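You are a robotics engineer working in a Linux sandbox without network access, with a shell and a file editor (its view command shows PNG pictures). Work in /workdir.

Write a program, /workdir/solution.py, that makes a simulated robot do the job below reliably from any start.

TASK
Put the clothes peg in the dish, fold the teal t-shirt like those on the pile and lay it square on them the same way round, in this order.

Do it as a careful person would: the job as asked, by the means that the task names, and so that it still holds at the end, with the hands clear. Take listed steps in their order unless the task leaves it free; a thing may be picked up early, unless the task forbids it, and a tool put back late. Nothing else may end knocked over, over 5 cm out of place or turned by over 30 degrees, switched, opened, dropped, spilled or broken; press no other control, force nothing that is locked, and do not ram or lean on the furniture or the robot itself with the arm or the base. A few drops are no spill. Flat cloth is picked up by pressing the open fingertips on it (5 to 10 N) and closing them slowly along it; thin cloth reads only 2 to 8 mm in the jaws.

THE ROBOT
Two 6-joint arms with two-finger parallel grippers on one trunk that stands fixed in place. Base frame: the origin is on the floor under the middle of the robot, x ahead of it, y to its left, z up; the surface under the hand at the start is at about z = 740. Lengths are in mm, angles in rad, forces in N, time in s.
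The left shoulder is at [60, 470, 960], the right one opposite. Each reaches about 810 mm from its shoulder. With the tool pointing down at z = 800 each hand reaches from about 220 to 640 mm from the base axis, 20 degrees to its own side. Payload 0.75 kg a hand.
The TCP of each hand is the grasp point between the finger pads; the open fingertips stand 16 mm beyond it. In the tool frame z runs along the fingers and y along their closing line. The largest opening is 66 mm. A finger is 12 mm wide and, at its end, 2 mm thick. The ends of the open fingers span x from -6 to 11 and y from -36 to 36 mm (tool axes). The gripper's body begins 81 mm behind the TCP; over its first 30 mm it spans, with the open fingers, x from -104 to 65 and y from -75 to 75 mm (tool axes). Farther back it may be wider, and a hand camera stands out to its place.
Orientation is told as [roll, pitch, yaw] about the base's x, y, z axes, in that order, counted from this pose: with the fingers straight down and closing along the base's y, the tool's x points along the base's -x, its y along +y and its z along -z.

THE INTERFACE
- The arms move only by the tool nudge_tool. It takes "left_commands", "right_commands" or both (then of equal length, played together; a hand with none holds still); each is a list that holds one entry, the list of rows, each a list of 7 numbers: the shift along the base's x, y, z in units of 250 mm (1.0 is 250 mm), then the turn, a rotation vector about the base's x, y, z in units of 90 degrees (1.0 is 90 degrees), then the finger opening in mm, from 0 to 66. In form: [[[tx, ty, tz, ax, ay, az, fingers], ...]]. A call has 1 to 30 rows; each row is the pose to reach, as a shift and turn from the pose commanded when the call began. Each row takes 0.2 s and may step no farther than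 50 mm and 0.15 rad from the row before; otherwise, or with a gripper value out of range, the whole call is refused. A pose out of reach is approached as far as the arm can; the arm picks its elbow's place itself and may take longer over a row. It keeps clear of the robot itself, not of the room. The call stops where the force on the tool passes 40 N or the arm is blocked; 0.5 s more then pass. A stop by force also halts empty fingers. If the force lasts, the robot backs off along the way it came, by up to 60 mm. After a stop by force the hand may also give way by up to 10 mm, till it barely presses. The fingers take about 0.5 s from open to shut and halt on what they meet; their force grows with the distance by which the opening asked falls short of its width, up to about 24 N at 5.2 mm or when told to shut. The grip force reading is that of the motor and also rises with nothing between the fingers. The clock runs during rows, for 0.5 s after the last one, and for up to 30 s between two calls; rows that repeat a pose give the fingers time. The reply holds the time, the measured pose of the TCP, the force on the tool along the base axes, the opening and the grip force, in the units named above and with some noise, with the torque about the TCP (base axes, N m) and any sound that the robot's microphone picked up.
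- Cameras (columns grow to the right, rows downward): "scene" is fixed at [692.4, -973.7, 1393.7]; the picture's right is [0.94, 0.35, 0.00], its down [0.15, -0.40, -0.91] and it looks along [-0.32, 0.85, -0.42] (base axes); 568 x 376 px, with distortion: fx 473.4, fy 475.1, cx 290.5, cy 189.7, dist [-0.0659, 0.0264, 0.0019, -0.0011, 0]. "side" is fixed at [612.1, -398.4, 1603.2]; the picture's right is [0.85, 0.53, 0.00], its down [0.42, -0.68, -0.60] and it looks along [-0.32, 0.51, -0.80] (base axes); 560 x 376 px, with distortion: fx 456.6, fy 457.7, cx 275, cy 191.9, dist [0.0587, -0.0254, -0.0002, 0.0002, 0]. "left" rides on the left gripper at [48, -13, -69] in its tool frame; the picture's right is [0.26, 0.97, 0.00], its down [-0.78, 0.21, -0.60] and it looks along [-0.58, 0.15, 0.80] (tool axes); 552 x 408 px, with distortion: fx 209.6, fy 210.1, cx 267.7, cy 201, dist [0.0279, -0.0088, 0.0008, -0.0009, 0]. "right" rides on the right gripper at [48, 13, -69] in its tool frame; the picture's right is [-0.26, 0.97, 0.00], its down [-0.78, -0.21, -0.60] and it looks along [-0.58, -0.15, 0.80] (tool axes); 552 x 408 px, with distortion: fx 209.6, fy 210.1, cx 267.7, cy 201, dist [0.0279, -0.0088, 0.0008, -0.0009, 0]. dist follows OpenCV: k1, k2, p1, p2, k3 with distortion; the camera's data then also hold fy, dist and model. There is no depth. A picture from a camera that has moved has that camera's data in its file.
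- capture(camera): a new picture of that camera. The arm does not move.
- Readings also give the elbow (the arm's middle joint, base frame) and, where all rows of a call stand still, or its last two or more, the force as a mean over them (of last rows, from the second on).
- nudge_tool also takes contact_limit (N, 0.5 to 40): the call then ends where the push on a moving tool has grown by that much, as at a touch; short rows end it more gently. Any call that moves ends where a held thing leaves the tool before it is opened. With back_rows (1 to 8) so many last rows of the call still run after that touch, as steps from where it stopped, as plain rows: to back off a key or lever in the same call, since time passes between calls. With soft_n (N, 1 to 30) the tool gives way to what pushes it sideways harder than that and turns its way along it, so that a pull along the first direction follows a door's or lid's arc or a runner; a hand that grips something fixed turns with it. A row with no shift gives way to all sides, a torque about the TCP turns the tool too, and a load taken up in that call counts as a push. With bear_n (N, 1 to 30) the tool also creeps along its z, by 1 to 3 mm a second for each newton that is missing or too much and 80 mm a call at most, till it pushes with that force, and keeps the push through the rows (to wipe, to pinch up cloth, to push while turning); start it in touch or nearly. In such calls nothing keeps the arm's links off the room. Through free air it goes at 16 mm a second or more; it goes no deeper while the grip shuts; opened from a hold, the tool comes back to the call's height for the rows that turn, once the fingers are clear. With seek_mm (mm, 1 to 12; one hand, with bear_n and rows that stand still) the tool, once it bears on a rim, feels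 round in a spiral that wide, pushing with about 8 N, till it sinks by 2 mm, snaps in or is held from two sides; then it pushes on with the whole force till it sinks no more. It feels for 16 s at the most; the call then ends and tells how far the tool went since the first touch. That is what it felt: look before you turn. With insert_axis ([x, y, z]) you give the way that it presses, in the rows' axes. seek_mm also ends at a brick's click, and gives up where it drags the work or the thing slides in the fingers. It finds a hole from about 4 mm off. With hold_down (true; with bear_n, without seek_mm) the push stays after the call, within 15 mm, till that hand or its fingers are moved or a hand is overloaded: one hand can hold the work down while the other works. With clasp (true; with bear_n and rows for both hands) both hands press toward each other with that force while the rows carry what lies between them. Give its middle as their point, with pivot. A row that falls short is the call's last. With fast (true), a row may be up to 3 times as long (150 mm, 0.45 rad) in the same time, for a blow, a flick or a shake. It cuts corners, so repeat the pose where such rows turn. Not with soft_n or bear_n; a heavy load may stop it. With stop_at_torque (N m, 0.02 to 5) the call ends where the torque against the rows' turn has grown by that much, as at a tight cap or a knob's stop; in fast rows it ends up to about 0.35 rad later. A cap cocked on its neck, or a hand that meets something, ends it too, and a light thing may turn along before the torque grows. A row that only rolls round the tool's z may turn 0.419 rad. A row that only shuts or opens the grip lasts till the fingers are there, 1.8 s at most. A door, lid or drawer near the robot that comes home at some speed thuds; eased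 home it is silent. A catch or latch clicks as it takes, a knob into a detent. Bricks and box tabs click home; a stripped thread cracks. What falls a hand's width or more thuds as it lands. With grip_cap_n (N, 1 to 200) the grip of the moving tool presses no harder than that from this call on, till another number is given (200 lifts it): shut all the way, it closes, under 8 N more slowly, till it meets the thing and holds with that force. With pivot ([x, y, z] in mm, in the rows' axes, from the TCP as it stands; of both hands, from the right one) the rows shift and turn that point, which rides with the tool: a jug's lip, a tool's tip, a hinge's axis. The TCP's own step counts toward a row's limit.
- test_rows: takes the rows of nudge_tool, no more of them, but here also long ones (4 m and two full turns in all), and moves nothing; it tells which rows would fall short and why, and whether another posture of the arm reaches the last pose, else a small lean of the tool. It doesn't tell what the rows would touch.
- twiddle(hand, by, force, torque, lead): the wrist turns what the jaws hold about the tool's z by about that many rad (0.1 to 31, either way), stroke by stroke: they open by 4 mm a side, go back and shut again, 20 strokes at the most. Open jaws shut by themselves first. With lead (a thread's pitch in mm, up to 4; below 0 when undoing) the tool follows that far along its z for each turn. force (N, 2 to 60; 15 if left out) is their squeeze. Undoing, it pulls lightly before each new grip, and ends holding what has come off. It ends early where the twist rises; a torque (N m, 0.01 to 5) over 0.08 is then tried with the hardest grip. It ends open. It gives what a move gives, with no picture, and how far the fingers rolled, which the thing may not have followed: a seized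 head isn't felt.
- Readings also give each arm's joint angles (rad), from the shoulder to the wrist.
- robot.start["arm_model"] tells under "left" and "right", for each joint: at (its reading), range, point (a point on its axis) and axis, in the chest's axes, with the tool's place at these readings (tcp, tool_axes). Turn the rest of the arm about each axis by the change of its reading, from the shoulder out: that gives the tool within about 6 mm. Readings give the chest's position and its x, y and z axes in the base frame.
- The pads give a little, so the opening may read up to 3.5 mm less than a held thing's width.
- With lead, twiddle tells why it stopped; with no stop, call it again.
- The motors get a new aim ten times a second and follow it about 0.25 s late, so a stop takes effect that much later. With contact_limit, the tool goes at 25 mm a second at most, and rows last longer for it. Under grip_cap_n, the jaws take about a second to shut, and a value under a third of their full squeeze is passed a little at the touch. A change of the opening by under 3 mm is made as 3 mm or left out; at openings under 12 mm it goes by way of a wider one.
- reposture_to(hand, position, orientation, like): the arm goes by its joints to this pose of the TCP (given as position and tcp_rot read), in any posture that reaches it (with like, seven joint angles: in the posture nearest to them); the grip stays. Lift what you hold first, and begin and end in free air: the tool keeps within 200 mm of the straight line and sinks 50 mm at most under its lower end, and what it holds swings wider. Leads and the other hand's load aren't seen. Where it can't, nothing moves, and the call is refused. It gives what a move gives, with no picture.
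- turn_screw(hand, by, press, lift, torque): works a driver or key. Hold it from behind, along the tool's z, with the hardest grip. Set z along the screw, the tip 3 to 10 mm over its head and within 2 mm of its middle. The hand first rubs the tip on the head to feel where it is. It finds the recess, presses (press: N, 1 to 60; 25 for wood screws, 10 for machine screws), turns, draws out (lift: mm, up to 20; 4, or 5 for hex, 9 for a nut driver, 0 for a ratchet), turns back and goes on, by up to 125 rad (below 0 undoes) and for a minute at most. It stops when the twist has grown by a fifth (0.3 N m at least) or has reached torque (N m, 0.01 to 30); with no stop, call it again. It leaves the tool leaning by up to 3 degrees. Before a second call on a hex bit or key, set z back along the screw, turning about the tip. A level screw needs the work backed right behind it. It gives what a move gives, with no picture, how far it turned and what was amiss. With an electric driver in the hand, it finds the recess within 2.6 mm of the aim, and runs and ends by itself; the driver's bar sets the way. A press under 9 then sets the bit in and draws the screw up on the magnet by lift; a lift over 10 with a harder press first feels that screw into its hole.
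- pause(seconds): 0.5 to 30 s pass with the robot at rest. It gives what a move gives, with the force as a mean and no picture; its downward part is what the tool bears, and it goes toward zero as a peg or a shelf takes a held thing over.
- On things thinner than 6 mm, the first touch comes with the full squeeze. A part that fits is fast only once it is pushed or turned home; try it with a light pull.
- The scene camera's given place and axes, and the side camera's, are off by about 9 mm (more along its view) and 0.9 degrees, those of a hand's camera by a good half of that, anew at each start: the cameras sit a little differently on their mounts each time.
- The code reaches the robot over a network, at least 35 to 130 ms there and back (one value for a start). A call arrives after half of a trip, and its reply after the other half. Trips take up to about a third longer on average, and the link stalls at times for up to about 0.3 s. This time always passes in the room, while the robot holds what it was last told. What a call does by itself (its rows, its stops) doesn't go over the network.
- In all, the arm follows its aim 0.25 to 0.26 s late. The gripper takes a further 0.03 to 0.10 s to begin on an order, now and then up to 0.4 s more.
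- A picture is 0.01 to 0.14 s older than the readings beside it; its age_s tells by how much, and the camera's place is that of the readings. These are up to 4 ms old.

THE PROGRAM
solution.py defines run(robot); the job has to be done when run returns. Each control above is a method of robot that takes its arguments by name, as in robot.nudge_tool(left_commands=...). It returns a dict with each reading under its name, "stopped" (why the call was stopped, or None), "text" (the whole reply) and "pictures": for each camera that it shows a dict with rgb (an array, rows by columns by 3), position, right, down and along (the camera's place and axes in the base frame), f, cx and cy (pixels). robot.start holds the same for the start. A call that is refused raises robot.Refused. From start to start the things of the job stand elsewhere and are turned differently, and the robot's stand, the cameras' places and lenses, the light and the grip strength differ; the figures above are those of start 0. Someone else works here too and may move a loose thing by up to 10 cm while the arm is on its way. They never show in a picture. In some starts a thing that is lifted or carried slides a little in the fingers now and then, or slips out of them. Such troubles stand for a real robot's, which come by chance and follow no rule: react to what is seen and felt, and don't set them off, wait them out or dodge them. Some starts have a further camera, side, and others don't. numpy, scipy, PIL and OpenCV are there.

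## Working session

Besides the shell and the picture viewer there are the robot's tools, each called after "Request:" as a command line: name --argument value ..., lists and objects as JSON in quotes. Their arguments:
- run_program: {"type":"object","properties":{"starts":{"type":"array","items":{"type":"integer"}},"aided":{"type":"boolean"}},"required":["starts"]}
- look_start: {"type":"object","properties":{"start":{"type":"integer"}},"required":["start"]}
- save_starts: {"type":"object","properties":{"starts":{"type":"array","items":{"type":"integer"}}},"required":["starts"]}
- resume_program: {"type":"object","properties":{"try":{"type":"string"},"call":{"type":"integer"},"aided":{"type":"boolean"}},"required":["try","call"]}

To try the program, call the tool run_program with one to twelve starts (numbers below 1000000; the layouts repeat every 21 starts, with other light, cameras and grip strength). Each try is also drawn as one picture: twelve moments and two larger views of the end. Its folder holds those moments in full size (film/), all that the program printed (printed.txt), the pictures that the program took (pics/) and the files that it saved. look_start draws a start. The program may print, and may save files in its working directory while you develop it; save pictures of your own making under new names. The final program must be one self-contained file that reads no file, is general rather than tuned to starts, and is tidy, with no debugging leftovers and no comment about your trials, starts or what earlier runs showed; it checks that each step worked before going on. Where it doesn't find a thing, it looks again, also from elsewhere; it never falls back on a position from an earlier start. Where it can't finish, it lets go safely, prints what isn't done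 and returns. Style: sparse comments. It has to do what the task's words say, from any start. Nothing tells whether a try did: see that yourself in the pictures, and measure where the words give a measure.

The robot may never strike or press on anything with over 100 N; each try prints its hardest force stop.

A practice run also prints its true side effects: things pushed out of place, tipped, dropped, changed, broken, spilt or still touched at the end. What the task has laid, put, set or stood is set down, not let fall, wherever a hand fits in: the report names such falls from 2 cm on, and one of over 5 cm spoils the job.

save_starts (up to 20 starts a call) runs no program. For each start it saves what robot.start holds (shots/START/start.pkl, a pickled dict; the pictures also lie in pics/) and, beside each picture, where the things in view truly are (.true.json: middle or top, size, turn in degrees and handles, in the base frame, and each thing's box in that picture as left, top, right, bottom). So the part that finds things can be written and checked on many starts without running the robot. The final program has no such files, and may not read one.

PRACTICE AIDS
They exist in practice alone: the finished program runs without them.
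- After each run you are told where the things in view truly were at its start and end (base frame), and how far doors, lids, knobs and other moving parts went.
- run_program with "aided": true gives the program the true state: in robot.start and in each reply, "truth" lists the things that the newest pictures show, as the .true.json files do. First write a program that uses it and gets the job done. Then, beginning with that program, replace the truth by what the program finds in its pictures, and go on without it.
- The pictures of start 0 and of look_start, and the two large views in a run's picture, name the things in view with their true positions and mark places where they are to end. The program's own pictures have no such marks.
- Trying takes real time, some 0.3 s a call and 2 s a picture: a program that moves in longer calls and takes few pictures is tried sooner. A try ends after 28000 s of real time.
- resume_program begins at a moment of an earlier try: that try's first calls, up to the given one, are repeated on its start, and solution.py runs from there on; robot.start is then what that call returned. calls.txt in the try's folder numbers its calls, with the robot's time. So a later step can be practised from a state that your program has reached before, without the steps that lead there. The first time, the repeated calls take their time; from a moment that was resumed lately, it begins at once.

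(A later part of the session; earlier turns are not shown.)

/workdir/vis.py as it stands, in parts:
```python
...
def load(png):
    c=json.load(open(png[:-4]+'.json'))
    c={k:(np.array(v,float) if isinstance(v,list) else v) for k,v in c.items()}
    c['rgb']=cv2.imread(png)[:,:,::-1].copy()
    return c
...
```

```bash
cd /workdir; cat c_vis.py c_vis2.py; cat build.py; cat dev.py; cat sum.sh psh.sh look1.py
```

```text
# ---------------------------------------------------------------- pictures

def blur(a, sigma):
    return cv2.GaussianBlur(a.astype(np.float32), (0, 0), sigma)


def morph(mask, op, r):
    disc = cv2.getStructuringElement(cv2.MORPH_ELLIPSE, (2 * r + 1, 2 * r + 1))
    return cv2.morphologyEx(mask.astype(np.uint8), op, disc) > 0


def nearest_rotation(columns):
    u, _, vt = np.linalg.svd(np.array(columns, float).T)
    return u @ vt


def camera_mount(hand):
    s = SIDE[hand]
    axes = nearest_rotation([[0.26 * s, 0.97, 0], [-0.78, 0.21 * s, -0.6], [-0.58, 0.15 * s, 0.8]])
    return vec(48, -13 * s, -69), axes


class Picture:
    def __init__(self, data, hand=None):
        self.rgb = np.asarray(data["rgb"])
        self.hand = hand
        self.eye = vec(*data["position"])
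        self.axes = nearest_rotation([data["right"], data["down"], data["along"]])
        self.K = np.array([[data["f"], 0, data["cx"]], [0, data.get("fy", data["f"]), data["cy"]], [0, 0, 1.0]])
        self.dist = vec(*data.get("dist", [0] * 5))
        self.pivot = self.eye
        self.free = np.ones(self.rgb.shape[:2], bool)
        if hand:
            seat, axes = camera_mount(hand)
            self.tool = self.axes @ axes.T
            self.pivot = self.eye + self.tool @ (TIP - seat)
        r, g, b = np.moveaxis(blur(self.rgb, 0.7), -1, 0)
        self.warm = warm = (r > 1.02 * g) & (r > 1.12 * b)
        self.light = np.percentile(r[warm], 75) if warm.sum() > 1500 else 170.0
        self.wood = warm & (r > 0.36 * self.light)
        self.teal = (0.6 * g + 0.4 * b - r > 4 + 0.02 * g) & (g > 0.92 * b) & (g > 1.14 * r)
        self.yellow = warm & (b < 0.45 * r) & (g - b > 0.57 * (r - b)) & (r > 0.25 * self.light)
        self.dish = np.zeros(warm.shape, np.uint8)
        walls = morph(morph(self.yellow, cv2.MORPH_OPEN, 1), cv2.MORPH_CLOSE, 2).astype(np.uint8)
        for line in cv2.findContours(walls, cv2.RETR_EXTERNAL, cv2.CHAIN_APPROX_SIMPLE)[0]:
            cv2.fillConvexPoly(self.dish, cv2.convexHull(line), 1)
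        self.dish = self.dish > 0

    def rays(self, px):
        n = cv2.undistortPoints(np.asarray(px, float).reshape(-1, 1, 2), self.K, self.dist).reshape(-1, 2)
        return np.c_[n, np.ones(len(n))] @ self.axes.T

    def ground(self, px, height):
        return hit(self.eye, self.rays(px), height)

    def project(self, points):
        q = (points - self.eye) @ self.axes
        x, y = np.moveaxis(q[..., :2] / np.maximum(q[..., 2:], 1.0), -1, 0)
        r2 = x * x + y * y
        k1, k2, p1, p2, k3 = self.dist
        g = 1 + r2 * (k1 + r2 * (k2 + r2 * k3))
        u = x * g + 2 * p1 * x * y + p2 * (r2 + 2 * x * x)
        v = y * g + 2 * p2 * x * y + p1 * (r2 + 2 * y * y)
        px = np.stack([u, v], -1) * np.diag(self.K)[:2] + self.K[:2, 2]
        return np.where((r2 < 3.2)[..., None], px, -99).astype(np.float32)

    def sample(self, image, points):
        px = self.project(points)
        return cv2.remap(image.astype(np.float32), px[..., 0], px[..., 1], cv2.INTER_LINEAR)

    def correct(self, rotation, shift=(0, 0, 0)):
        self.eye = self.pivot + rotation @ (self.eye + self.tool @ shift - self.pivot)
        self.axes = rotation @ self.axes

    def fingertips(self, shift):
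        seat, axes = camera_mount(self.hand)
        corners = np.array([vec(9, s * 33 - SIDE[self.hand], 13.5) for s in (-1, 1)]) - seat
        q = (corners - shift) @ axes @ self.K.T
        return corners, q[:, :2] / q[:, 2:]

    def mask_fingers(self, shift):
        """Marks what the wide-open fingers hide."""
        s = SIDE[self.hand]
        shapes = ([(7, -7), (-320, -4), (-320, 300), (-150, 300), (9, 26)],
                  [(0, -9), (260, 105), (260, 300), (42, 300), (-15, 16)])
        hidden = np.zeros(self.free.shape, np.uint8)
        for tip, shape in zip(self.fingertips(shift)[1][::s], shapes):
            cv2.fillPoly(hidden, [np.int32(tip + np.array(shape) * (s, 1))], 1)
        self.free = hidden == 0

    def rim(self, mask):
        """Rays through a mask's border, and through points just outside it."""
        mask = morph(mask, cv2.MORPH_OPEN, 1)
        lines = cv2.findContours(mask.astype(np.uint8), cv2.RETR_EXTERNAL, cv2.CHAIN_APPROX_NONE)[0]
        q = np.vstack([c[::2, 0] for c in lines if len(c) > 30] + [np.zeros((1, 2), int)])
        soft = blur(mask, 2)
        n = -np.c_[cv2.Sobel(soft, -1, 1, 0)[q[:, 1], q[:, 0]], cv2.Sobel(soft, -1, 0, 1)[q[:, 1], q[:, 0]]]
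        n /= np.linalg.norm(n, axis=1, keepdims=True) + 1e-9
        inside = ((q > 4) & (q < np.array(mask.shape[::-1]) - 5)).all(1)
        q, n = q[inside], n[inside]
        x, y = np.rint(q + 4 * n).astype(int).T
        keep = self.free[y, x] & self.free[q[:, 1], q[:, 0]] & self.wood[y, x]
        q, n = q[keep] + 0.5 * n[keep], n[keep]
        if len(q) < 10:
            return np.zeros((0, 3)), np.zeros((0, 3))
        return self.rays(q), self.rays(q + np.c_[-n[:, 1], n[:, 0]])


def hit(eye, rays, height):
    return eye + rays * (TABLE + height - eye[2]) / np.minimum(rays[:, 2:], -1e-3)


def mount_shift(pic):
    """How far a hand camera sits off its seat (tool axes), from where it sees the open fingertips."""
    corners, expected = pic.fingertips(np.zeros(3))
    dark = morph(blur(pic.rgb.max(-1), 0.7) < 0.3 * pic.light + 4, cv2.MORPH_OPEN, 1).astype(np.uint8)
    normal, moment = 0.002 * np.eye(3), np.zeros(3)
    for s, corner, (u, v) in zip((-1, 1), corners, np.rint(expected).astype(int)):
        labels = cv2.connectedComponents(dark[v - 36:v + 48, u - 42:u + 43])[1]
        low = labels[-1][labels[-1] > 0]
        if not len(low):
            return None
        y, x = np.nonzero(labels == np.bincount(low).argmax())
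        out = -y - 0.8 * s * x
        found = np.c_[x - 42, y - 36][out >= out.max() - 1].mean(0)
        if np.abs(found).max() > 33:
            return None
        ray = unit(pic.rays(found + (u, v))[0] @ pic.tool)
        across = np.eye(3) - np.outer(ray, ray)
        normal += across
        moment += across @ corner
    return np.linalg.solve(normal, moment)


def grain_turn(pic):
    """Turn about the base's x and z that makes the table's grain run straight along y."""
    seen = morph(pic.wood & pic.free & ~pic.yellow, cv2.MORPH_ERODE, 3)
    log = np.log(pic.rgb.sum(-1) + 20.0)
    fine, coarse = (blur(log * seen, s) / np.maximum(blur(seen, s), 1e-3) for s in (0.7, 2.5))
    grain = np.clip(fine - coarse, -0.04, 0.04)
    seen = morph(seen, cv2.MORPH_ERODE, 2)
    y, x = np.nonzero(seen)
    if len(x) < 12000:
        return None
    rays = pic.rays(np.c_[x, y])
    steep = rays[:, 2] < -0.3 * np.linalg.norm(rays, axis=1)
    x, y, rays = x[steep], y[steep], rays[steep]
    gx, gy = cv2.Sobel(grain, -1, 1, 0) * seen, cv2.Sobel(grain, -1, 0, 1) * seen
    a, b, c = (blur(m, 5)[y, x] for m in (gx * gx, gx * gy, gy * gy))
    lined = np.hypot(a - c, 2 * b) > 0.6 * (a + c)
    if lined.sum() < 1500:
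        return None
    angle = 0.5 * np.arctan2(2 * b, a - c)[lined]
    n = np.cross(rays[lined], np.c_[-np.sin(angle), np.cos(angle), 0 * angle] @ pic.axes.T)
    n /= np.linalg.norm(n, axis=1, keepdims=True)
    slope, w = np.c_[-n[:, 2], n[:, 0]], np.zeros(2)
    for spread in (0.12, 0.08, 0.05, 0.03, 0.03):
        miss = n[:, 1] + slope @ w
        weighted = slope.T / (1 + (miss / spread) ** 2) ** 2
        w -= np.linalg.solve(weighted @ slope + 0.01 * np.eye(2), weighted @ miss)
    values = grain[y, x] / grain[y, x].std()

    def smear(w, step):
        d = rays @ turn(w[0], 0, w[1]).T
        band = np.arctan2(d[:, 0], -d[:, 2]) / step
        band -= band.min()
        i, f = np.r_[band, band + 1].astype(int), np.r_[1 - band % 1, band % 1]
        return -np.sum(np.bincount(i, f * np.tile(values, 2)) ** 2 / (np.bincount(i, f) + 30))

    for step in (0.008, 0.004):
        simplex = w + 2 * step * np.array([[0, 0], [1, 0], [0, 1]])
        best = minimize(smear, w, (step,), "Nelder-Mead", options=dict(initial_simplex=simplex, xatol=3e-4, fatol=50))
        w = best.x
    return w if -best.fun > 0.08 * len(values) and np.abs(w).max() < 0.2 else None


def search(pics, colour, outline, height, yaws, taken=()):
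    """Rough pose (x, y, yaw) of an outline among the patches of a colour, or None."""
    cell, size = 6.0, 50
    xs, ys = np.arange(-200, 1150, cell), np.arange(-900, 1100, cell)
    grid = np.stack(np.meshgrid(xs, ys, [TABLE + height], indexing="ij"), -1)[:, :, 0]
    yes, no = np.zeros((2,) + grid.shape[:2], np.float32)
    for pic in pics:
        weight = 3.0 if pic.hand else 1.0
        mask = getattr(pic, colour)
        yes += weight * pic.sample(mask & pic.free, grid)
        no += weight * pic.sample(pic.wood & ~mask & pic.free, grid)
    votes = (yes - no) / (yes + no + 0.3)
    for pose, shape in taken:
        corners = np.array([place(pose, *q)[:2] for q in shape])
        cv2.fillPoly(votes, [np.int32((corners - (xs[0], ys[0]))[:, ::-1] / cell)], -0.3)
    middle = (outline.max(0) + outline.min(0)) / 2
    best = (0.35, None)
    for yaw in yaws:
        corners = np.array([place((0, 0, yaw), *q)[:2] for q in outline - middle])
        inner = np.zeros((2 * size + 1,) * 2, np.float32)
        cv2.fillPoly(inner, [np.int32(np.rint(corners[:, ::-1] / cell + size))], 1)
        ring = morph(inner, cv2.MORPH_DILATE, 4) - inner
        score = cv2.filter2D(votes, -1, 0.75 * inner / inner.sum() - 0.25 * ring / ring.sum())
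        i, j = np.unravel_index(score.argmax(), score.shape)
        if score[i, j] > best[0]:
            best = (score[i, j], vec(*place((xs[i], ys[j], yaw), *-middle)[:2], yaw))
    return best[1]


def fit(pic, colour, outline, heights, guess, reach=30.0, focus=None):
    """Pose of an outline that best meets a colour's border in a picture, or None.

    The camera's tilt is fitted with it. With focus (a point, a radius) only the border near there counts.
    """
    rays, beside = pic.rim(getattr(pic, colour))
    edges = np.roll(outline, -1, 0) - outline
    lengths = np.linalg.norm(edges, axis=1)
    normals = np.c_[-edges[:, 1], edges[:, 0]] / lengths[:, None]
    middle = outline.mean(0) if focus is None else local(guess, focus[0])
    centre = place(guess, *middle)

    def pose_of(x):
        return vec(*place((*(centre[:2] + x[:2]), guess[2] + x[2]), *-middle)[:2], guess[2] + x[2])

    def points(x, rays, height):
        tilt = turn(x[3], x[4], 0)
        eye = pic.pivot + tilt @ (pic.eye - pic.pivot) + (0, 0, x[5])
        return local(pose_of(x), hit(eye, rays @ tilt.T, height))

    x = np.zeros(6)
    prior = vec(reach, reach, 0.15, 0.015, 0.025, 3)
    for gate in (1.6 * reach, reach, 0.6 * reach, 10, 6, 5):
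        low = points(x, rays, heights[0])
        along = points(x, beside, heights[0]) - low
        outward = np.c_[-along[:, 1], along[:, 0]] / (np.linalg.norm(along, axis=1, keepdims=True) + 1e-9)
        offsets = np.array([points(x, rays, h)[:, None] - outline for h in heights])
        level = (offsets * normals).sum(-1).argmin(0)
        offset = np.take_along_axis(offsets, level[None, ..., None], 0)[0]
        share = np.clip((offset * edges).sum(-1) / lengths ** 2, 0, 1)
        gap = np.linalg.norm(offset - share[..., None] * edges, axis=-1) + 1e3 * (outward @ normals.T < 0.6)
        keep = gap.min(1) < gate
        if focus is not None:
            keep &= np.linalg.norm(low - middle, axis=1) < focus[1]
        if keep.sum() < 25:
            return None
        edge = gap.argmin(1)[keep]
        height = np.array(heights)[level[keep, edge]][:, None]
        noise = (2 + 0.012 * np.linalg.norm(hit(pic.eye, rays[keep], 0) - pic.eye, axis=1)) * (keep.sum() / 80) ** 0.5

        def misses(x):
            return ((points(x, rays[keep], height) - outline[edge]) * normals[edge]).sum(1)

        def residuals(x):
            e = misses(x)
            return np.r_[e / noise / (1 + (3 * e / gate) ** 2) ** 0.25, x / prior]

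        x = least_squares(residuals, x, x_scale=prior, max_nfev=15).x
    spread = np.linalg.eigvalsh(normals[edge].T @ normals[edge])[0]
    return pose_of(x) if spread > 4 else None




def patch(pose, us, vs, height):
    """Grid of base-frame points over a thing, rows along u and columns along v."""
    return place(pose, us[:, None, None], vs[None, :, None], height)


def find_peg(pic, near, radius):
    """Pose of the peg, headed toward its knob: a short dark slot between two wooden legs."""
    span = np.arange(-radius - 80, radius + 80.0)
    points = patch((*near[:2], 0), span, span, 12)
    sharp = np.linalg.norm(points - pic.eye, axis=-1) < 560
    light = pic.sample(np.log(pic.rgb[..., 0] + 12.0), points)
    wood = pic.sample(pic.warm & pic.free & ~pic.yellow, points) * sharp
    centre, size = (len(span) / 2, len(span) / 2), light.shape

    def shifted(a, du, dv):
        return np.roll(a, (-du, -dv), (0, 1))

    def slots(angle):
        M = cv2.getRotationMatrix2D(centre, -np.degrees(angle), 1)
        grey, warm = (cv2.warpAffine(a, M, size) for a in (light, wood))
        line, legs = cv2.blur(grey, (3, 15)), cv2.blur(warm, (3, 45))
        depth = np.minimum(shifted(line, 0, 5), shifted(line, 0, -5)) - line
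        inner = [shifted(depth, d, 0) for d in (-18, 0, 18)]
        score = 0.5 * (np.min(inner, 0) + np.mean(inner, 0))
        score -= np.clip(np.maximum(shifted(depth, 45, 0), shifted(depth, -45, 0)), 0, 9)
        score *= (np.minimum(shifted(legs, 0, 5), shifted(legs, 0, -5)) > 0.8) & inside
        i, j = np.unravel_index(score.argmax(), size)
        return score[i, j], angle, i, j, grey, warm

    inside = np.hypot(span[:, None], span) < radius
    best = max(map(slots, np.arange(0, PI, PI / 24)), key=lambda s: s[0])
    score, angle, i, j, grey, warm = max(map(slots, best[1] + np.arange(-3, 4) * 0.025), key=lambda s: s[0])
    pic.score = score  # dev
    if score < 0.17:
        return None
    relief = np.abs(cv2.Sobel(blur(grey, 1), -1, 1, 0)) * morph(warm > 0.5, cv2.MORPH_ERODE, 2)
    knob = 1 if relief[i + 35:i + 70, j - 10:j + 11].sum() > relief[i - 70:i - 35, j - 10:j + 11].sum() else -1
    return vec(*place((*near[:2], angle), span[i] + 17 * knob, span[j])[:2], angle + (knob < 0) * PI)


class Emblem:
    """The print on a shirt, remembered from one picture to find the shirt's pose in others."""

    def __init__(self, pic, pose, us, height):
        self.us, self.vs = np.arange(*us, 2.0), np.arange(-66, 67, 2.0)
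        self.ink, self.seen = self.read(pic, pose, self.us, self.vs, height)

    @staticmethod
    def read(pic, pose, us, vs, height):
        r, g, _ = np.moveaxis(blur(pic.rgb, 0.7), -1, 0)
        plain = np.median((r / (g + 8))[pic.teal]) if pic.teal.any() else 0.4
        ink = np.clip((r / (g + 8) - plain) / (1 - plain) * 1.4 - 0.2, 0, 1)
        points = patch(pose, us, vs, height)
        seen = pic.sample(pic.free & (g > 0.2 * pic.light), points)
        return blur(pic.sample(ink, points) * seen, 1.2), seen

    def locate(self, pic, guess, focus, height, margin=20):
        us, vs = (a[0] + 2.0 * np.arange(-margin, len(a) + margin) for a in (self.us, self.vs))
        u, v = local(guess, focus)
        weight = np.float32(self.seen / (1 + ((self.us[:, None] - u) ** 2 + (self.vs - v) ** 2) / 70 ** 2))
        best = (0.55, None)
        for yaw in np.arange(-0.15, 0.151, 0.015):
            pose = vec(*place((*focus[:2], guess[2] + yaw), -u, -v)[:2], guess[2] + yaw)
            ink, seen = self.read(pic, pose, us, vs, height)
            both, theirs, mine = (cv2.matchTemplate(a, b * weight, cv2.TM_CCORR) for a, b in
                                  ((ink, self.ink), (ink * ink, np.float32(1)), (seen, self.ink ** 2)))
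            score = both / np.sqrt(np.abs(theirs * mine) + 1)
            i, j = np.unravel_index(score.argmax(), score.shape)
            if score[i, j] > best[0]:
                best = (score[i, j], vec(*place(pose, 2 * (i - margin), 2 * (j - margin))[:2], pose[2]))
        pic.score = best[0]  # dev
        return best[1]


def edge_of(pic, pose, u, side, height=4.0):
    """How far from a thing's centre line the cloth ends at u on that side, or None."""
    vs = np.arange(50, 170.0)
    points = patch(pose, u + np.arange(-24, 25, 4.0), side * vs, height)
    bare = (pic.sample(pic.warm & pic.free, points) > 0.5) & (pic.sample(pic.teal, points) < 0.5)
    cloth = pic.sample(pic.teal & pic.free, points) > 0.5
    found = [vs[i] - 1 for i, row in zip(bare.argmax(1), cloth) if row[max(i - 8, 0):i].any()]
    return np.median(found) if len(found) > 3 else None


def extent(pic, pose, height):
    """Where the cloth around a pose ends: [[near, right], [far, left]]."""
    span = np.arange(-190, 191, 2.0)
    cloth = morph(pic.sample(pic.teal & pic.free, patch(pose, span, span, height)) > 0.5, cv2.MORPH_OPEN, 2)
    labels = cv2.connectedComponents(cloth.astype(np.uint8))[1]
    points = span[np.argwhere(labels == np.bincount(labels[cloth], minlength=1).argmax())]
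    return np.array([points.min(0), points.max(0)])
import sys,re
src=''.join(open(f).read() for f in ('c_geo.py','c_vis.py','c_vis2.py','c_arm.py','c_job.py'))
if len(sys.argv)>1:
    src=''.join(l for l in src.splitlines(True) if not l.rstrip().endswith('# dev'))
    assert 'dev.' not in src
else:
    src=src.replace('import cv2\n','import sys; sys.path.insert(0,"/workdir"); import dev  # dev\nimport cv2\n',1)
open('solution.py','w').write(src); compile(src,'s','exec'); print(len(src.splitlines()),'lines')
import numpy as np, time, sys, os, pickle, json
T0=time.time(); N=[0]; TRUTH=[[]]
def fmt(a):
    if isinstance(a,(np.ndarray,list,tuple)): return '['+','.join(fmt(x) for x in a)+']'
    if isinstance(a,dict): return ' '.join(f'{k}:{fmt(v)}' for k,v in a.items())
    if isinstance(a,(float,np.floating)): return f'{a:.0f}' if abs(a)>=10 else f'{a:.1f}' if abs(a)>=2 else f'{a:.2f}'
    return str(a)
def note(*a):
    with open('notes.txt','a') as f: print('   ',*map(fmt,a),file=f)
def who():
    f=sys._getframe(2); o=[]
    while f and f.f_code.co_name!='run':
        if f.f_code.co_name not in('move','play','go','shift','<dictcomp>'): o.append(f.f_code.co_name)
        f=f.f_back
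    return '<'.join(o[:2])
def log(s,hands):
    N[0]+=1; L=s.last
    o=f"[{N[0]}] {who()} t={L['time_s']:.0f}"
    f=lambda v:','.join(f'{x:.0f}' for x in v)
    for h in hands: o+=f" |{h[0]} {f(s.tip(h))} lag={f(s.aim(h)-s.tip(h))} F={f(L[h+'_ft_force'])} gap={L[h+'_finger_gap']}"
    extra=[l.replace('out of reach, approached as far as the arm can','OUT')[:150] for l in L['text'].split('\n') if not l.startswith(('left_','right_','chest','time_s','stops so')) and 'joints allow' not in l]
    with open('notes.txt','a') as f: print(o,*extra,file=f)
def seen(reply,pic):
    N[0]+=1; TRUTH[0]=reply.get('truth',[]); pic.n=N[0]
    np.save(f'cam{N[0]:03d}.npy',np.vstack([pic.eye,pic.axes.T,pic.pivot]))
    with open('notes.txt','a') as f: print(f'[{N[0]}] pic {pic.hand} {who()}',file=f)
def snap(robot,tag,cams=('side',)):
    for c in cams:
        try: r=robot.capture(camera=c)
        except robot.Refused: r=robot.capture(camera='scene')
        N[0]+=1; TRUTH[0]=r.get('truth',[])
        import cv2
        for k,p in r['pictures'].items():
            cv2.imwrite(f'snap_{tag}_{k}.png',np.asarray(p['rgb'])[:,:,::-1])
            json.dump({a:(np.asarray(b).tolist()) for a,b in p.items() if a!='rgb'},open(f'snap_{tag}_{k}.json','w'))
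    for t in TRUTH[0]:
        if t['name']=='teal t-shirt': note('TRUE',tag,'shirt',t['own_corners'],'neck',t['neck'],'top',t['top_z'])
        elif t['name'].startswith('folded'): note('TRUE',tag,'pile',t['centre'],t['yaw']+90)
def variant():
    return int(os.getcwd().split('start')[-1].split('_')[0])//21

def save(job,tag):
    a=job.arms
    d={k:v for k,v in job.__dict__.items() if k not in('robot','arms') and type(v).__name__!='Emblem'}
    em={k:v.__dict__ for k,v in job.__dict__.items() if type(v).__name__=='Emblem'}
    pickle.dump((d,em,{k:({h:x.__dict__ for h,x in v.items()} if k=='skew' else v) for k,v in a.__dict__.items() if k not in('robot','last')}),open(f'state_{tag}.pkl','wb'))
    note('SAVED',tag,'after call',N[0])
def restore(job,tag,run,Emblem):
    import glob
    k=os.getcwd().split('start')[-1].split('_')[0]
    d,em,a=pickle.load(open(f'/workdir/runs/{run}_start{k}/state_{tag}.pkl','rb'))
    for h,x in a.pop('skew').items(): job.arms.skew[h].__dict__.update(x)
    job.__dict__.update(d); job.arms.__dict__.update(a)
    for n,v in em.items():
        e=Emblem.__new__(Emblem); e.__dict__.update(v); setattr(job,n,e)

def corners(job,tag,yaw=None):
    import cv2
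    from base import local,vec,HANDS
    robot,arms=job.robot,job.arms
    r=robot.capture(camera='side' if 'side' in robot.start['pictures'] or job.__dict__.get('has_side') else 'scene'); N[0]+=1
    p=next(iter(r['pictures'].values()))
    cv2.imwrite(f'snap_{tag}.png',np.asarray(p['rgb'])[:,:,::-1])
    T=r.get('truth',[]); t=[t for t in T if t['name']=='teal t-shirt']
    if not t: return
    t=t[0]; P=sorted([t for t in T if t['name'].startswith('folded')],key=lambda t:-t['centre'][2])
    if yaw is None:
        if not P: return
        pose=vec(*P[0]['centre'][:2],np.radians(P[0]['yaw']+90))
    else: pose=vec(*((arms.tip('left')+arms.tip('right'))/2)[:2],yaw)
    note('C',tag,[[*local(pose,vec(*c)),c[2]-740] for c in t['own_corners']+[t['neck']]],t['top_z'],[arms.gap(h) for h in HANDS], [[*q['centre'][:2],q['yaw']+90] for q in P] if yaw is None else '')
    if tag in('laid','end','patted'): note('K',tag,[local(pose,vec(*c)) for c in t['corners']],local(pose,vec(*t['centre'])),t['lies_open'])

PROBE=[None]
def probe(tag,hands):
    if PROBE[0] is None: return
    from base import local,vec,place,FOLD,SIDE,PUFF
    job,views=PROBE[0]; arms=job.arms
    for h in hands:
        tw=dict(arms.twist); pic=arms.look(h); arms.twist=tw
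        tip=pic.pivot+pic.axes@__import__('base').camera_mount(h)[1].T@vec(2.5,0,16)
        pic.eye=pic.eye+(0,0,740+5-tip[2])
        seen=job.emblem.locate(pic,views[h],place(views[h],FOLD,SIDE[h]*70),PUFF)
        note('P',tag,h,None if seen is None else (local(seen,tip),seen[2]),pic.score,views[h][2],local(views[h],tip))
    t=[t for t in TRUTH[0] if t['name']=='teal t-shirt']
    if t: note('T',tag,[local(job.strip,vec(*c)) for c in t[0]['own_corners']+[t[0]['neck']]])
for r in "$@"; do echo == $r; grep -E "edges|packet|C (laid|hang|patted)|  K (laid|patted)|  patted|rror|stopped|NOT|[^y]\; short|^    pinched.*\[(left|right)|rouble" runs/$r/notes.txt | sed -E 's/ \[6[0-9.]*,6[0-9.]*\]//; s/^ +//; s/^(C (laid|patted).*) \[\[.*$/\1/; s/^(C hang) \[(\[[^]]*\],\[[^]]*\]),\[[^]]*\],\[[^]]*\],/\1 \2,/; s/^packet [^ ]*/packet/; s/\.[0-9]+(,|\])/\1/g; s/^pinched.* (\[[lr])/MISS \1/' | cut -c1-150; grep "^    pinched" runs/$r/notes.txt | awk '{printf "%s ",$NF}'; echo; done
for r in "$@"; do echo == $r; grep -E "push_pile|  edge |C pushed" runs/$r/notes.txt | grep -v "pic left" | sed -E 's/^\[[0-9]+\] ([a-z]+)[^|]*\|l/\1/; s/ gap=[0-9.]+//; s/ lag=/ /; s/ F=/ /; s/^follow //; s/.*C pushed.* (\[\[[^ ]*)$/=> \1/' | cut -c1-60 | tr '\n' ';'; echo; done
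import sys
from rp import *
def pile_pics(r):
    S={p.n:p for p in shots(r)}; L=open(f'runs/{r}/notes.txt').read().split('\n'); n=None; last=None; out={}
    for l in L:
        m=re.match(r'\[(\d+)\] pic',l)
        if m: n=int(m[1])
        if l.startswith('    pile') and l.split()[-1]!='None': last=(S[n],vec(*eval(l.split()[-1])))
        if l.startswith(('    packet','    patted')): last=(S[n],vec(*eval(l.split()[1])))
        m=re.match(r'    C (laid|patted|end)',l)
        if m: out[m[1]]=last
    return out
if __name__=='__main__':
    rows=[[],[],[]]
    for r in sys.argv[1:]:
        p=named(r,'strip'); z=np.zeros((9,9,3),np.uint8)
        rows[0].append(frame(p[-1],vec(438,28,.2),4,(250,-250),(150,-150),1.55) if p else z)
        P=pile_pics(r)
        for i,k in ((1,'laid'),(2,'patted')):
            im=frame(*P[k],55,(150,-150),(150,-150),1.55) if k in P else z.copy(); cv2.putText(im,r[9:],(5,15),0,.5,(255,255,255),1); rows[i].append(im)
    A=[]
    for q in rows: grid(q,8,'v/a.png'); A.append(cv2.imread('v/a.png'))
    w=max(i.shape[1] for i in A)
    cv2.imwrite('v/m.png',np.vstack([np.pad(i,((0,0),(0,w-i.shape[1]),(0,0))) for i in A]))
```

```bash
cd /workdir; bash psh.sh 021_start65 021_start36 021_start24; grep -E "C end|K end" runs/021_*/notes.txt | cut -c1-330
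```

```text
== 021_start65
push 354,648,844 -2,3,-4 0,-1,2;    edge [359,540,0.06] [352,549,0.06] 87;push 346,664,759 0,2,-3 2,1,2;press 346,665,739 0,1,-4 -1,0,7;push 342,646,745 4,4,-1 -4,-3,2;push 344,630,744 3,-0,0 4,4,-4;push 345,596,743 4,-3,1 3,4,-3;push 347,562,743 3,-4,1 3,5,-2;push 348,522,743 3,-1,1 5,2,-3;push 349,488,745 3,-3,-1 4,3,-3;push 351,452,747 2,-4,-3 3,2,-0;push 352,416,747 3,-4,-3 1,3,2;push 349,379,749 7,-3,-5 -4,1,2;push 346,389,749 3,2,-1 4,-0,-4;push 347,388,747 1,3,-7 1,-1,3;push 346,377,743 0,0,0 3,-1,3 stopped in row 4 (left hand): ;push 342,409,882 3,-2,8 -0,-1,-3;=> [[360,274,1.00],[361,277,-1.00]];push 359,385,843 -2,1,-3 1,-1,2;    edge [359,274,0.02] [355,282,0.03] 87;push 357,397,758 -5,1,-2 1,-0,3;press 357,399,741 -5,-1,-5 -2,1,14;push 354,383,743 -1,-0,3 5,-2,-4;push 351,373,744 3,-4,5 0,1,-5;push 356,346,749 -0,-6,1 -4,3,3;push 350,377,886 5,-1,4 -1,0,-3;=> [[364,242,1.00],[365,246,-1.00]];push 373,135,837 -1,-10,3 -5,6,1;    edge [368,238,0.03] None 75;push 372,135,755 -1,-2,1 -1,-0,2;press 373,134,744 -2,-2,-5 -3,2,10;push 368,146,744 3,3,5 4,-8,1;push 367,172,744 3,0,8 5,-7,-2;push 365,212,748 3,-1,7 5,-5,-3;push 363,251,749 3,0,6 4,-5,-4;push 364,289,751 1,2,4 4,-5,-4;push 362,330,750 1,1,5 5,-4,-3;push 361,370,751 -0,1,4 6,-3,-3;push 358,407,751 1,3,4 5,-3,-3;push 357,446,752 0,3,3 4,-2,-3;push 357,416,888 2,1,2 -0,-0,-4;=> [[342,544,6.0],[348,542,4.0]];
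== 021_start36
push 358,664,847 -2,5,-7 1,-0,2;    edge [358,558,0.02] [352,564,0.00] 88;push 351,677,761 -2,4,-5 1,1,2;press 352,679,739 -3,2,-7 -0,-0,7;push 349,659,745 1,7,-1 -3,-3,3;push 348,647,745 2,-4,-1 3,5,1;push 349,610,746 2,-4,-1 3,5,2;push 351,574,746 1,-6,-2 4,4,0;push 351,535,746 1,-4,-1 5,4,-2;push 355,496,746 -2,-3,-2 3,4,-1;push 356,461,746 -2,-5,-2 2,5,4;push 355,421,747 -0,-4,-2 1,4,4;push 351,383,747 4,-4,-3 -4,3,5;push 353,348,748 3,-6,-3 -4,4,5;push 348,377,885 4,1,5 -0,-0,-3;=> [[353,242,0.00],[356,247,-2.0]];push 361,135,839 2,-4,1 -5,6,1;    edge [358,243,0.03] None 86;push 365,128,757 -3,-2,-1 2,0,2;press 365,128,741 -3,-2,-4 1,0,2;press 365,128,740 -3,-2,-8 -1,2,14;push 357,143,740 4,-0,5 4,-8,-3;push 355,164,741 6,0,7 4,-7,-2;push 355,203,745 6,-1,6 4,-6,-3;push 354,239,746 6,-1,5 4,-5,-4;push 354,275,747 5,2,4 4,-4,-4;push 353,310,749 4,3,2 4,-4,-3;push 349,301,750 5,-3,-1 -2,2,0;push 350,300,746 3,-1,-4 -2,3,3;push 353,346,742 3,5,-0 2,-5,-1;push 353,385,744 3,3,0 4,-4,-1;push 354,421,745 1,5,0 4,-4,-2;push 352,459,746 2,5,-1 5,-2,-4;push 349,429,885 4,-1,5 1,2,-3;=> [[342,563,4.0],[349,558,2.0]];
== 021_start24
push 320,641,844 -2,2,-4 2,-0,2;    edge [312,530,-0.05] [311,535,-0.06] 88;push 317,650,762 -1,2,-6 1,0,2;press 318,650,741 -2,2,-9 -4,-4,19;push 315,627,751 1,10,-5 -2,-7,3;push 314,626,751 1,13,-1 -1,-6,-2;push 315,626,748 0,13,-5 -2,-10,7;push 316,616,747 2,0,-1 3,4,-3;push 316,581,747 2,-1,-1 5,4,-3;push 318,546,748 2,-3,-2 4,3,-4;push 318,510,747 2,-3,-1 5,3,-4;push 320,472,747 1,-1,-2 4,2,-3;push 321,434,748 1,0,-2 4,3,-1;push 316,401,748 8,-3,-3 -2,2,-1;push 318,365,751 6,-3,-5 -4,2,1;push 316,373,756 1,3,-5 5,-2,-4;push 318,375,751 -1,2,-8 2,-2,3;push 323,331,748 2,-5,-5 -4,3,1;push 319,363,884 4,-2,6 -0,1,-3;=> [[314,230,1.00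],[314,234,0.00]];push 318,132,840 1,-6,-0 -4,7,0;    edge [315,239,0.04] None 95;push 320,115,761 -1,-2,-5 1,0,2;press 321,115,740 -1,-2,-7 -1,2,9;push 316,132,740 4,-2,4 4,-8,-3;push 314,149,744 6,0,4 4,-7,-2;push 315,186,746 4,-1,2 3,-6,-4;push 316,220,746 3,1,2 4,-6,-5;push 316,255,748 3,1,0 4,-5,-4;push 317,291,749 1,1,-1 4,-4,-5;push 315,288,750 3,-9,-1 -2,2,-1;push 315,286,745 2,-7,-4 -3,4,3;push 317,321,744 1,6,-3 3,-5,0;push 318,358,745 1,5,-4 4,-6,-2;push 319,394,745 -0,5,-4 4,-4,-1;push 319,429,745 -1,6,-4 4,-4,-1;push 315,402,887 4,-4,3 -0,0,-4;=> [[314,537,2.0],[318,530,0.00]];
runs/021_start24/notes.txt:    C end [[104,46,46],[95,-60,49],[55,3.1,55],[58,-33,65],[101,18,43]] 817 [66,66] [[314,537,2.0],[318,530,0.00]]
runs/021_start24/notes.txt:    K end [[-95,-89],[100,-81],[93,107],[-94,83]] [-1.96,1.07] 0.27
runs/021_start28/notes.txt:    C end [[101,30,47],[102,-24,47],[51,-6.9,47],[53,-45,68],[108,12,44]] 818 [66,66] [[365,450,1.00],[367,443,-1.00]]
runs/021_start28/notes.txt:    K end [[-90,-74],[107,-77],[101,100],[-89,85]] [1.05,3.0] 0.25
runs/021_start29/notes.txt:    C end [[83,49,49],[97,-43,55],[57,17,47],[53,-27,67],[101,17,43]] 814 [66,66] [[364,451,-3.0],[362,444,-3.0]]
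runs/021_start29/notes.txt:    K end [[100,-89],[96,101],[-106,87],[-93,-86]] [-4.3,5.8] 0.28
runs/021_start30/notes.txt:    C end [[95,5.3,49],[88,-41,46],[46,-5.8,58],[53,-40,74],[106,11,61]] 824 [66,66] [[344,453,1.00],[348,448,1.00]]
runs/021_start30/notes.txt:    K end [[-92,-88],[109,-63],[87,98],[-98,71]] [-6.1,-2.9] 0.25
runs/021_start32/notes.txt:    C end [[102,65,54],[91,-54,47],[38,7.7,46],[56,-30,57],[107,12,43]] 820 [66,66] [[367,452,-1.00],[368,445,-1.00]]
runs/021_start32/notes.txt:    K end [[-98,-80],[102,-76],[100,98],[-99,88]] [-5.1,2.9] 0.28
runs/021_start34/notes.txt:    C end [[81,35,48],[77,-59,46],[69,-26,47],[47,-39,72],[109,12,43]] 820 [66,66] [[317,426,1.00],[318,420,0.00]]
runs/021_start34/notes.txt:    K end [[-97,-96],[100,-93],[104,92],[-101,87]] [-6.1,-2.9] 0.29
runs/021_start36/notes.txt:    C end [[105,68,56],[92,-52,49],[21,39,51],[64,9.6,58],[98,5.2,48]] 822 [66,66] [[342,563,4.0],[349,558,2.0]]
runs/021_start36/notes.txt:    K end [[-99,-85],[93,-89],[101,90],[-101,71]] [-9.1,-1.37] 0.27
runs/021_start65/notes.txt:    C end [[112,50,49],[112,-32,47],[41,5.8,46],[45,-60,64],[109,-6.4,52]] 815 [66,66] [[342,544,6.0],[348,542,4.0]]
runs/021_start65/notes.txt:    K end [[-95,-92],[104,-93],[104,90],[-91,77]] [3.5,-5.4] 0.26
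```

```bash
cd /workdir; grep -n "stopped" -B6 -A4 runs/021_start65/notes.txt | cut -c1-260; ls runs/021_start65 runs/021_start65/film | head -80 | tr '\n' ' '
```

```text
102-[73] push_pile<move_pile t=125 |l 349,488,745 lag=3,-3,-1 F=4,3,-3 gap=66.0
103-[74] push_pile<move_pile t=126 |l 351,452,747 lag=2,-4,-3 F=3,2,-0 gap=66.0
104-[75] push_pile<move_pile t=128 |l 352,416,747 lag=3,-4,-3 F=1,3,2 gap=66.0
105-[76] push_pile<move_pile t=129 |l 349,379,749 lag=7,-3,-5 F=-4,1,2 gap=66.0
106-[77] push_pile<move_pile t=130 |l 346,389,749 lag=3,2,-1 F=4,-0,-4 gap=66.0
107-[78] push_pile<move_pile t=130 |l 347,388,747 lag=1,3,-7 F=1,-1,3 gap=66.0
108:[79] push_pile<move_pile t=132 |l 346,377,743 lag=0,0,0 F=3,-1,3 gap=66.0 stopped in row 4 (left hand): the force on the tool passed its limit at 52 N (the readings are from after the stop); the commanded pose is now the mea
109-[80] push_pile<move_pile t=133 |l 342,409,882 lag=3,-2,8 F=-0,-1,-3 gap=66.0
110-    C pushed [[-143,-258,2.0],[-133,-292,2.0],[190,-159,1.00],[218,-294,6.0],[281,-217,2.0]] 765 [66,66] [[360,274,1.00],[361,277,-1.00]]
111-[82] overview<see t=138 |l 393,260,1063 lag=-2,-2,3 F=-6,3,-2 gap=66.0
112-    look left [-0.35,0.12] [2.7,-4.0,-1.60] [-1.21,-2.6,-4.7]
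runs/021_start65: calls.txt cam002.npy cam016.npy cam024.npy cam030.npy cam033.npy cam035.npy cam037.npy cam046.npy cam060.npy cam063.npy cam065.npy cam083.npy cam085.npy cam094.npy cam096.npy cam099.npy cam102.npy cam104.npy cam125.npy cam136.npy cam139.npy cam154.npy film film.png notes.txt pics printed.txt snap_end.png snap_hang.png snap_laid.png snap_patted.png snap_pushed.png snap_strip_side.json snap_strip_side.png solution.py state_laid.pkl state_pinched.pkl  runs/021_start65/film: 00_0s.png 01_17s.png 02_36s.png 03_57s.png 04_73s.png 05_92s.png 06_105s.png 07_129s.png 08_157s.png 09_190s.png 10_227s.png 11_261s.png 
```

```bash
cd /workdir; bash sum.sh $(cd runs; ls -d 021_*) 2>/dev/null | grep -vE "C hang"; python3 - <<'E'
import json,glob
t=json.load(open(sorted(glob.glob('shots/*/pics/*side.true.json'))[0]))
for q in (t if isinstance(t,list) else t.get('things',t)):
    print(json.dumps(q)[:700])
E
```

```text
== 021_start24
edges [[87,87,87,88,nan],[87,91,89,87,87]]
packet [[10,-1],0] 0.90 [[-2,-12],[10,12]]
C laid [[104,42,46],[94,-66,49],[55,-0,55],[57,-37,65],[101,14,44]] 819
K laid [[-97,-89],[99,-87],[93,104],[-93,81]] [-2,-0] 0.27
patted [316,225,0] [[-8,8],[6,32]]
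C patted [[104,44,46],[96,-64,49],[56,0,55],[59,-35,65],[101,16,43]] 818
K patted [[-96,-91],[100,-84],[94,105],[-94,81]] [-2,-0] 0.27
[3.8,3.2] [3.8,3.8] [7.0,6.1] 
== 021_start28
[38] pinch<take_cloth t=63 |r 277,61,744 lag=0,0,0 F=1,4,2 gap=12.4 stopped in row 8 (right hand): the held thing left the tool; the commanded pose is
edges [[99,96,91,86,90],[77,81,84,84,87]]
packet [[14,3],0] 0.87 [[4,4],[14,12]]
C laid [[101,29,47],[102,-24,48],[51,-8,47],[54,-46,69],[109,11,45]] 818
K laid [[-89,-76],[107,-78],[102,99],[-88,82]] [0,1] 0.25
patted [363,224,-0] [[-2,18],[12,28]]
C patted [[102,28,47],[102,-26,48],[51,-7,47],[53,-47,69],[108,10,45]] 818
K patted [[-90,-75],[107,-80],[102,98],[-87,84]] [1,0] 0.25
[3.8,3.6] [3.7,3.0] [4.6,5.6] 
== 021_start29
edges [[84,87,88,92,nan],[86,85,85,84,85]]
packet [[7,4],0] 0.89 [[-4,-2],[12,24]]
C laid [[82,49,50],[97,-45,55],[57,15,47],[53,-28,67],[100,17,43]] 814
K laid [[-97,-83],[99,-91],[92,111],[-106,86]] [-5,4] 0.28
patted [346,244,-0] [[-6,0],[10,20]]
C patted [[83,47,49],[98,-45,55],[58,15,47],[54,-29,67],[101,16,43]] 814
K patted [[-93,-87],[100,-90],[97,98],[-106,86]] [-4,4] 0.28
[3.5,3.5] [3.5,3.5] [4.9,4.2] 
== 021_start30
edges [[90,88,88,90,nan],[84,80,80,78,76]]
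packet [[6,-3],0] 0.90 [[-6,2],[8,8]]
C laid [[94,1,49],[87,-44,46],[45,-9,58],[52,-43,74],[106,6,61]] 824
K laid [[-93,-90],[107,-67],[82,101],[-97,69]] [-6,-5] 0.25
patted [343,239,-0] [[-8,4],[8,16]]
C patted [[94,1,49],[87,-44,46],[45,-8,58],[52,-43,74],[106,7,60]] 824
K patted [[-94,-89],[108,-67],[89,93],[-98,70]] [-6,-4] 0.25
[3.9,3.5] [3.9,3.1] [6.2,4.7] 
== 021_start32
edges [[92,88,88,87,nan],[85,86,88,88,90]]
packet [[7,6],0] 0.90 [[-2,-8],[10,16]]
C laid [[101,64,54],[91,-56,47],[38,6,46],[55,-32,58],[107,11,43]] 818
K laid [[-95,-84],[103,-77],[95,103],[-100,87]] [-6,0] 0.29
patted [359,242,-0] [[-4,-4],[10,16]]
C patted [[102,62,55],[91,-56,47],[38,5,46],[56,-33,58],[107,9,43]] 819
K patted [[-96,-85],[102,-78],[100,95],[-99,86]] [-5,-0] 0.28
[4.1,3.1] [4.1,3.4] [8.2,4.8] 
== 021_start34
edges [[85,84,86,87,nan],[96,98,97,97,99]]
packet [[12,0],0] 0.90 [[-6,-12],[12,10]]
C laid [[81,33,48],[76,-61,46],[68,-28,48],[46,-41,72],[109,9,43]] 820
K laid [[-95,-98],[101,-95],[104,91],[-101,86]] [-6,-4] 0.29
patted [324,241,0] [[-10,-2],[10,26]]
C patted [[80,35,48],[76,-61,46],[68,-27,47],[46,-40,72],[109,11,43]] 820
K patted [[-97,-99],[101,-92],[103,91],[-101,87]] [-6,-4] 0.29
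[4.1,3.5] [4.1,3.0] [5.1,6.7] 
== 021_start36
edges [[86,85,84,86,nan],[107,96,91,91,92]]
packet [[6,-9],0] 0.84 [[-4,-14],[6,12]]
C laid [[105,64,56],[93,-55,50],[21,35,51],[64,6,58],[98,2,50]] 822
K laid [[-99,-87],[93,-95],[101,86],[-99,68]] [-8,-5] 0.27
patted [352,238,0] [[-8,-2],[4,22]]
C patted [[105,65,56],[92,-54,49],[21,35,51],[64,6,58],[98,2,48]] 822
K patted [[-99,-88],[94,-91],[100,87],[-100,69]] [-8,-3] 0.27
[3.6,3.2] [3.6,3.2] [4.7,5.0] 
== 021_start65
edges [[nan,92,89,89,nan],[78,81,82,82,84]]
[79] push_pile<move_pile t=132 |l 346,377,743 lag=0,0,0 F=3,-1,3 gap=66.0 stopped in row 4 (left hand): the force on the tool passed its limit at 52 N
packet [[12,-14],0] 0.84 [[4,-12],[14,-2]]
C laid [[112,47,49],[111,-34,47],[41,3,46],[45,-63,64],[109,-7,52]] 814
K laid [[-95,-93],[103,-97],[104,88],[-92,76]] [2,-7] 0.26
patted [362,241,0] [[4,-12],[12,-6]]
C patted [[112,47,49],[111,-35,47],[41,3,46],[45,-62,64],[109,-8,52]] 814
K patted [[-96,-92],[103,-95],[104,87],[-91,77]] [2,-7] 0.25
[3.6,3.1] [3.6,3.1] [7.4,7.2] 
{"name": "clothes peg", "centre": [393.0, -178.0, 748.0], "size": [100.0, 14.0, 16.0], "yaw": 162.0, "tilt": 0, "foot_top_z": [740.0, 756.0], "box": [221, 317, 258, 362]}
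{"name": "class dish", "top": [545.0, 460.0, 745.0], "size": [142.0, 62.0], "yaw": -90.0}
{"name": "teal t-shirt", "centre": [468.0, 90.0, 742.0], "corners": [[237.0, -76.0, 742.0], [583.0, -162.0, 743.0], [583.0, 342.0, 743.0], [237.0, 257.0, 742.0]], "top_z": 748.0, "own_corners": [[237.0, 257.0, 742.0], [237.0, -76.0, 742.0], [583.0, -162.0, 743.0], [583.0, 342.0, 743.0]], "lies_open": 1.0, "neck": [671.0, 90.0, 742.0], "box": [205, 160, 447, 385]}
{"name": "folded teal t-shirt", "centre": [361.0, 442.0, 771.0], "size": [189.0, 229.0, 21.0], "yaw": -84.0, "tilt": 0, "foot_top_z": [761.0, 782.0], "box": [314, 93, 411, 163]}
{"name": "folded teal t-shirt", "centre": [361.0, 448.0, 750.0], "size": [189.0, 229.0, 21.0], "yaw": -87.0, "tilt": 0, "foot_top_z": [738.0, 762.0], "box": [311, 120, 408, 166]}
{"name": "dish", "centre": [545.0, 460.0, 755.0], "size": [150.0, 70.0, 30.0], "yaw": -90.0, "tilt": 0, "foot_top_z": [740.0, 770.0], "box": [410, 126, 458, 179]}
{"name": "napkin", "centre": [440.0, -330.0, 755.0], "corners": [[435.0, -487.0, 741.0], [516.0, -452.0, 741.0], [433.0, -225.0, 741.0], [373.0, -246.0, 741.0]], "top_z": 789.0, "own_corners": [[436.0, -238.0, 741.0], [396.0, -324.0, 741.0], [435.0, -487.0, 741.0], [569.0, -301.0, 741.0]], "lies_open": 0.31, "box": [196, 358, 243, 384]}
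{"name": "flavour card", "centre": [255.0, -410.0, 773.0], "size": [88.0, 9.0, 67.0], "yaw": -90.0, "tilt": 0, "foot_top_z": [740.0, 807.0], "box": [101, 381, 109, 385]}
```

```bash
cd /workdir; grep -l "STRIP NOT OK" runs/*/notes.txt | tr '\n' ' '; echo; for r in $(ls -d runs/01[6-9]_* runs/02*); do echo -n "$r "; grep -E "^    edges" $r/notes.txt | head -1; done | grep edges | cut -c6-100; grep -h "Trouble" runs/01[4-9]*/notes.txt runs/02*/notes.txt | sort | uniq -c; grep -c "left the tool" runs/01[6-9]*/notes.txt runs/02*/notes.txt | grep -v ":0"
```

```text
016_start0     edges [[None,81,84,88,149],[111,104,99,94,89]]
016_start25     edges [[None,88,89,95,154],[100,93,92,86,80]]
016_start43     edges [[None,88,84,83,148],[99,98,98,97,96]]
016_start65     edges [[None,97,89,84,145],[77,83,88,89,92]]
017_start24     edges [[89,89,90,91,nan],[103,102,100,97,97]]
017_start26     edges [[94,94,91,88,nan],[86,89,92,95,98]]
017_start27     edges [[nan,86,88,89,nan],[104,nan,nan,93,91]]
017_start29     edges [[92,99,102,103,nan],[93,81,79,73,68]]
017_start33     edges [[102,94,89,85,nan],[86,91,93,93,97]]
017_start36     edges [[90,84,80,76,nan],[95,95,94,89,91]]
017_start43     edges [[87,83,82,83,nan],[105,104,100,99,98]]
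017_start65     edges [[nan,84,81,79,nan],[103,100,100,99,100]]
018_start24     edges [[94,92,93,95,nan],[94,92,89,87,85]]
018_start28     edges [[88,89,87,89,94],[95,89,90,86,86]]
018_start29     edges [[nan,103,101,99,nan],[54,74,89,87,84]]
018_start30     edges [[nan,100,95,93,nan],[84,81,80,80,83]]
018_start32     edges [[nan,95,92,94,nan],[96,84,84,81,81]]
018_start34     edges [[nan,87,90,92,98],[117,110,105,96,89]]
018_start36     edges [[100,94,90,88,nan],[91,90,91,89,88]]
018_start65     edges [[nan,90,88,87,nan],[102,99,99,97,96]]
019_start24     edges [[90,86,86,89,nan],[93,92,93,90,91]]
019_start28     edges [[87,84,83,83,91],[77,79,79,76,77]]
019_start29     edges [[nan,82,87,91,nan],[99,92,87,81,76]]
019_start30     edges [[94,95,91,90,nan],[81,81,80,79,79]]
019_start32     edges [[93,90,88,88,nan],[84,85,84,84,85]]
019_start34     edges [[nan,80,82,87,94],[123,116,105,94,83]]
019_start36     edges [[85,84,81,84,nan],[93,89,84,79,78]]
019_start65     edges [[nan,90,87,85,nan],[86,87,88,88,88]]
020_start24     edges [[87,88,91,93,nan],[102,99,95,92,93]]
020_start28     edges [[102,99,93,90,91],[70,79,88,91,97]]
020_start29     edges [[95,93,91,92,nan],[75,80,81,81,83]]
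020_start30     edges [[93,90,89,89,nan],[82,76,82,82,84]]
020_start32     edges [[88,87,87,87,nan],[85,85,84,84,86]]
020_start34     edges [[89,86,87,87,88],[92,96,95,95,96]]
020_start36     edges [[86,84,81,87,nan],[98,91,83,78,76]]
020_start65     edges [[nan,89,87,87,nan],[83,85,86,86,88]]
021_start24     edges [[87,87,87,88,nan],[87,91,89,87,87]]
021_start28     edges [[99,96,91,86,90],[77,81,84,84,87]]
021_start29     edges [[84,87,88,92,nan],[86,85,85,84,85]]
021_start30     edges [[90,88,88,90,nan],[84,80,80,78,76]]
021_start32     edges [[92,88,88,87,nan],[85,86,88,88,90]]
021_start34     edges [[85,84,86,87,nan],[96,98,97,97,99]]
021_start36     edges [[86,85,84,86,nan],[107,96,91,91,92]]
021_start65     edges [[nan,92,89,89,nan],[78,81,82,82,84]]
      1     raise Trouble("the shirt slipped from the fingers or the arms were stopped")
      1 <run_path>.Trouble: the shirt slipped from the fingers or the arms were stopped
runs/016_start65/notes.txt:1
runs/017_start24/notes.txt:1
runs/020_start28/notes.txt:1
runs/020_start30/notes.txt:1
runs/021_start28/notes.txt:1
```

```bash
cd /workdir; grep -h "left the tool" runs/01[0-9]*/notes.txt runs/02*/notes.txt | cut -c1-170; grep -l "Trouble" runs/01[4-9]*/notes.txt runs/02*/notes.txt; grep -h "passed its limit" runs/01[7-9]*/notes.txt runs/02*/notes.txt | cut -c1-190; cat runs/021_start28/printed.txt | head -20
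```

```text
[89] settle<lay_on_pile t=156 |l 489,311,982 lag=0,0,0 F=-0,-0,-1 gap=0.0 |r 497,116,989 lag=0,0,0 F=-9,-10,-3 gap=4.9 stopped in row 1 (left hand): the held thing left t
[87] pinch<take_cloth t=152 |l 448,92,748 lag=0,0,0 F=2,-0,2 gap=5.0 |r 466,-28,749 lag=0,0,0 F=0,1,2 gap=10.8 stopped in row 8 (right hand): the held thing left the tool
[44] pinch<take_cloth t=66 |l 591,224,742 lag=0,0,0 F=1,-1,4 gap=7.4 |r 252,26,738 lag=0,0,0 F=-0,-4,2 gap=6.4 stopped in row 8 (right hand): the held thing left the tool
[29] pinch<take_cloth t=48 |l 637,167,748 lag=0,0,0 F=-5,3,2 gap=11.9 |r 299,-27,743 lag=0,0,0 F=-1,-2,2 gap=11.2 stopped in row 7 (right hand): the held thing left the t
[49] pinch<take_cloth t=86 |r 288,38,745 lag=0,0,0 F=-4,-7,2 gap=8.6 stopped in row 8 (right hand): the held thing left the tool; the commanded pose is now the measured o
[38] pinch<take_cloth t=63 |r 277,61,744 lag=0,0,0 F=1,4,2 gap=12.4 stopped in row 8 (right hand): the held thing left the tool; the commanded pose is now the measured on
runs/018_start65/notes.txt
[77] follow<push_pile t=131 |l 381,462,758 lag=0,0,0 F=0,-1,2 gap=65.5 stopped in row 3 (left hand): the force on the tool passed its limit at 40 N (the readings are from after the stop); th
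[76] follow<push_pile t=130 |l 348,394,742 lag=0,0,0 F=1,2,5 gap=66.0 stopped in row 3 (left hand): the force on the tool passed its limit at 47 N (the readings are from after the stop); the
[79] push_pile<move_pile t=132 |l 346,377,743 lag=0,0,0 F=3,-1,3 gap=66.0 stopped in row 4 (left hand): the force on the tool passed its limit at 52 N (the readings are from after the stop);
```

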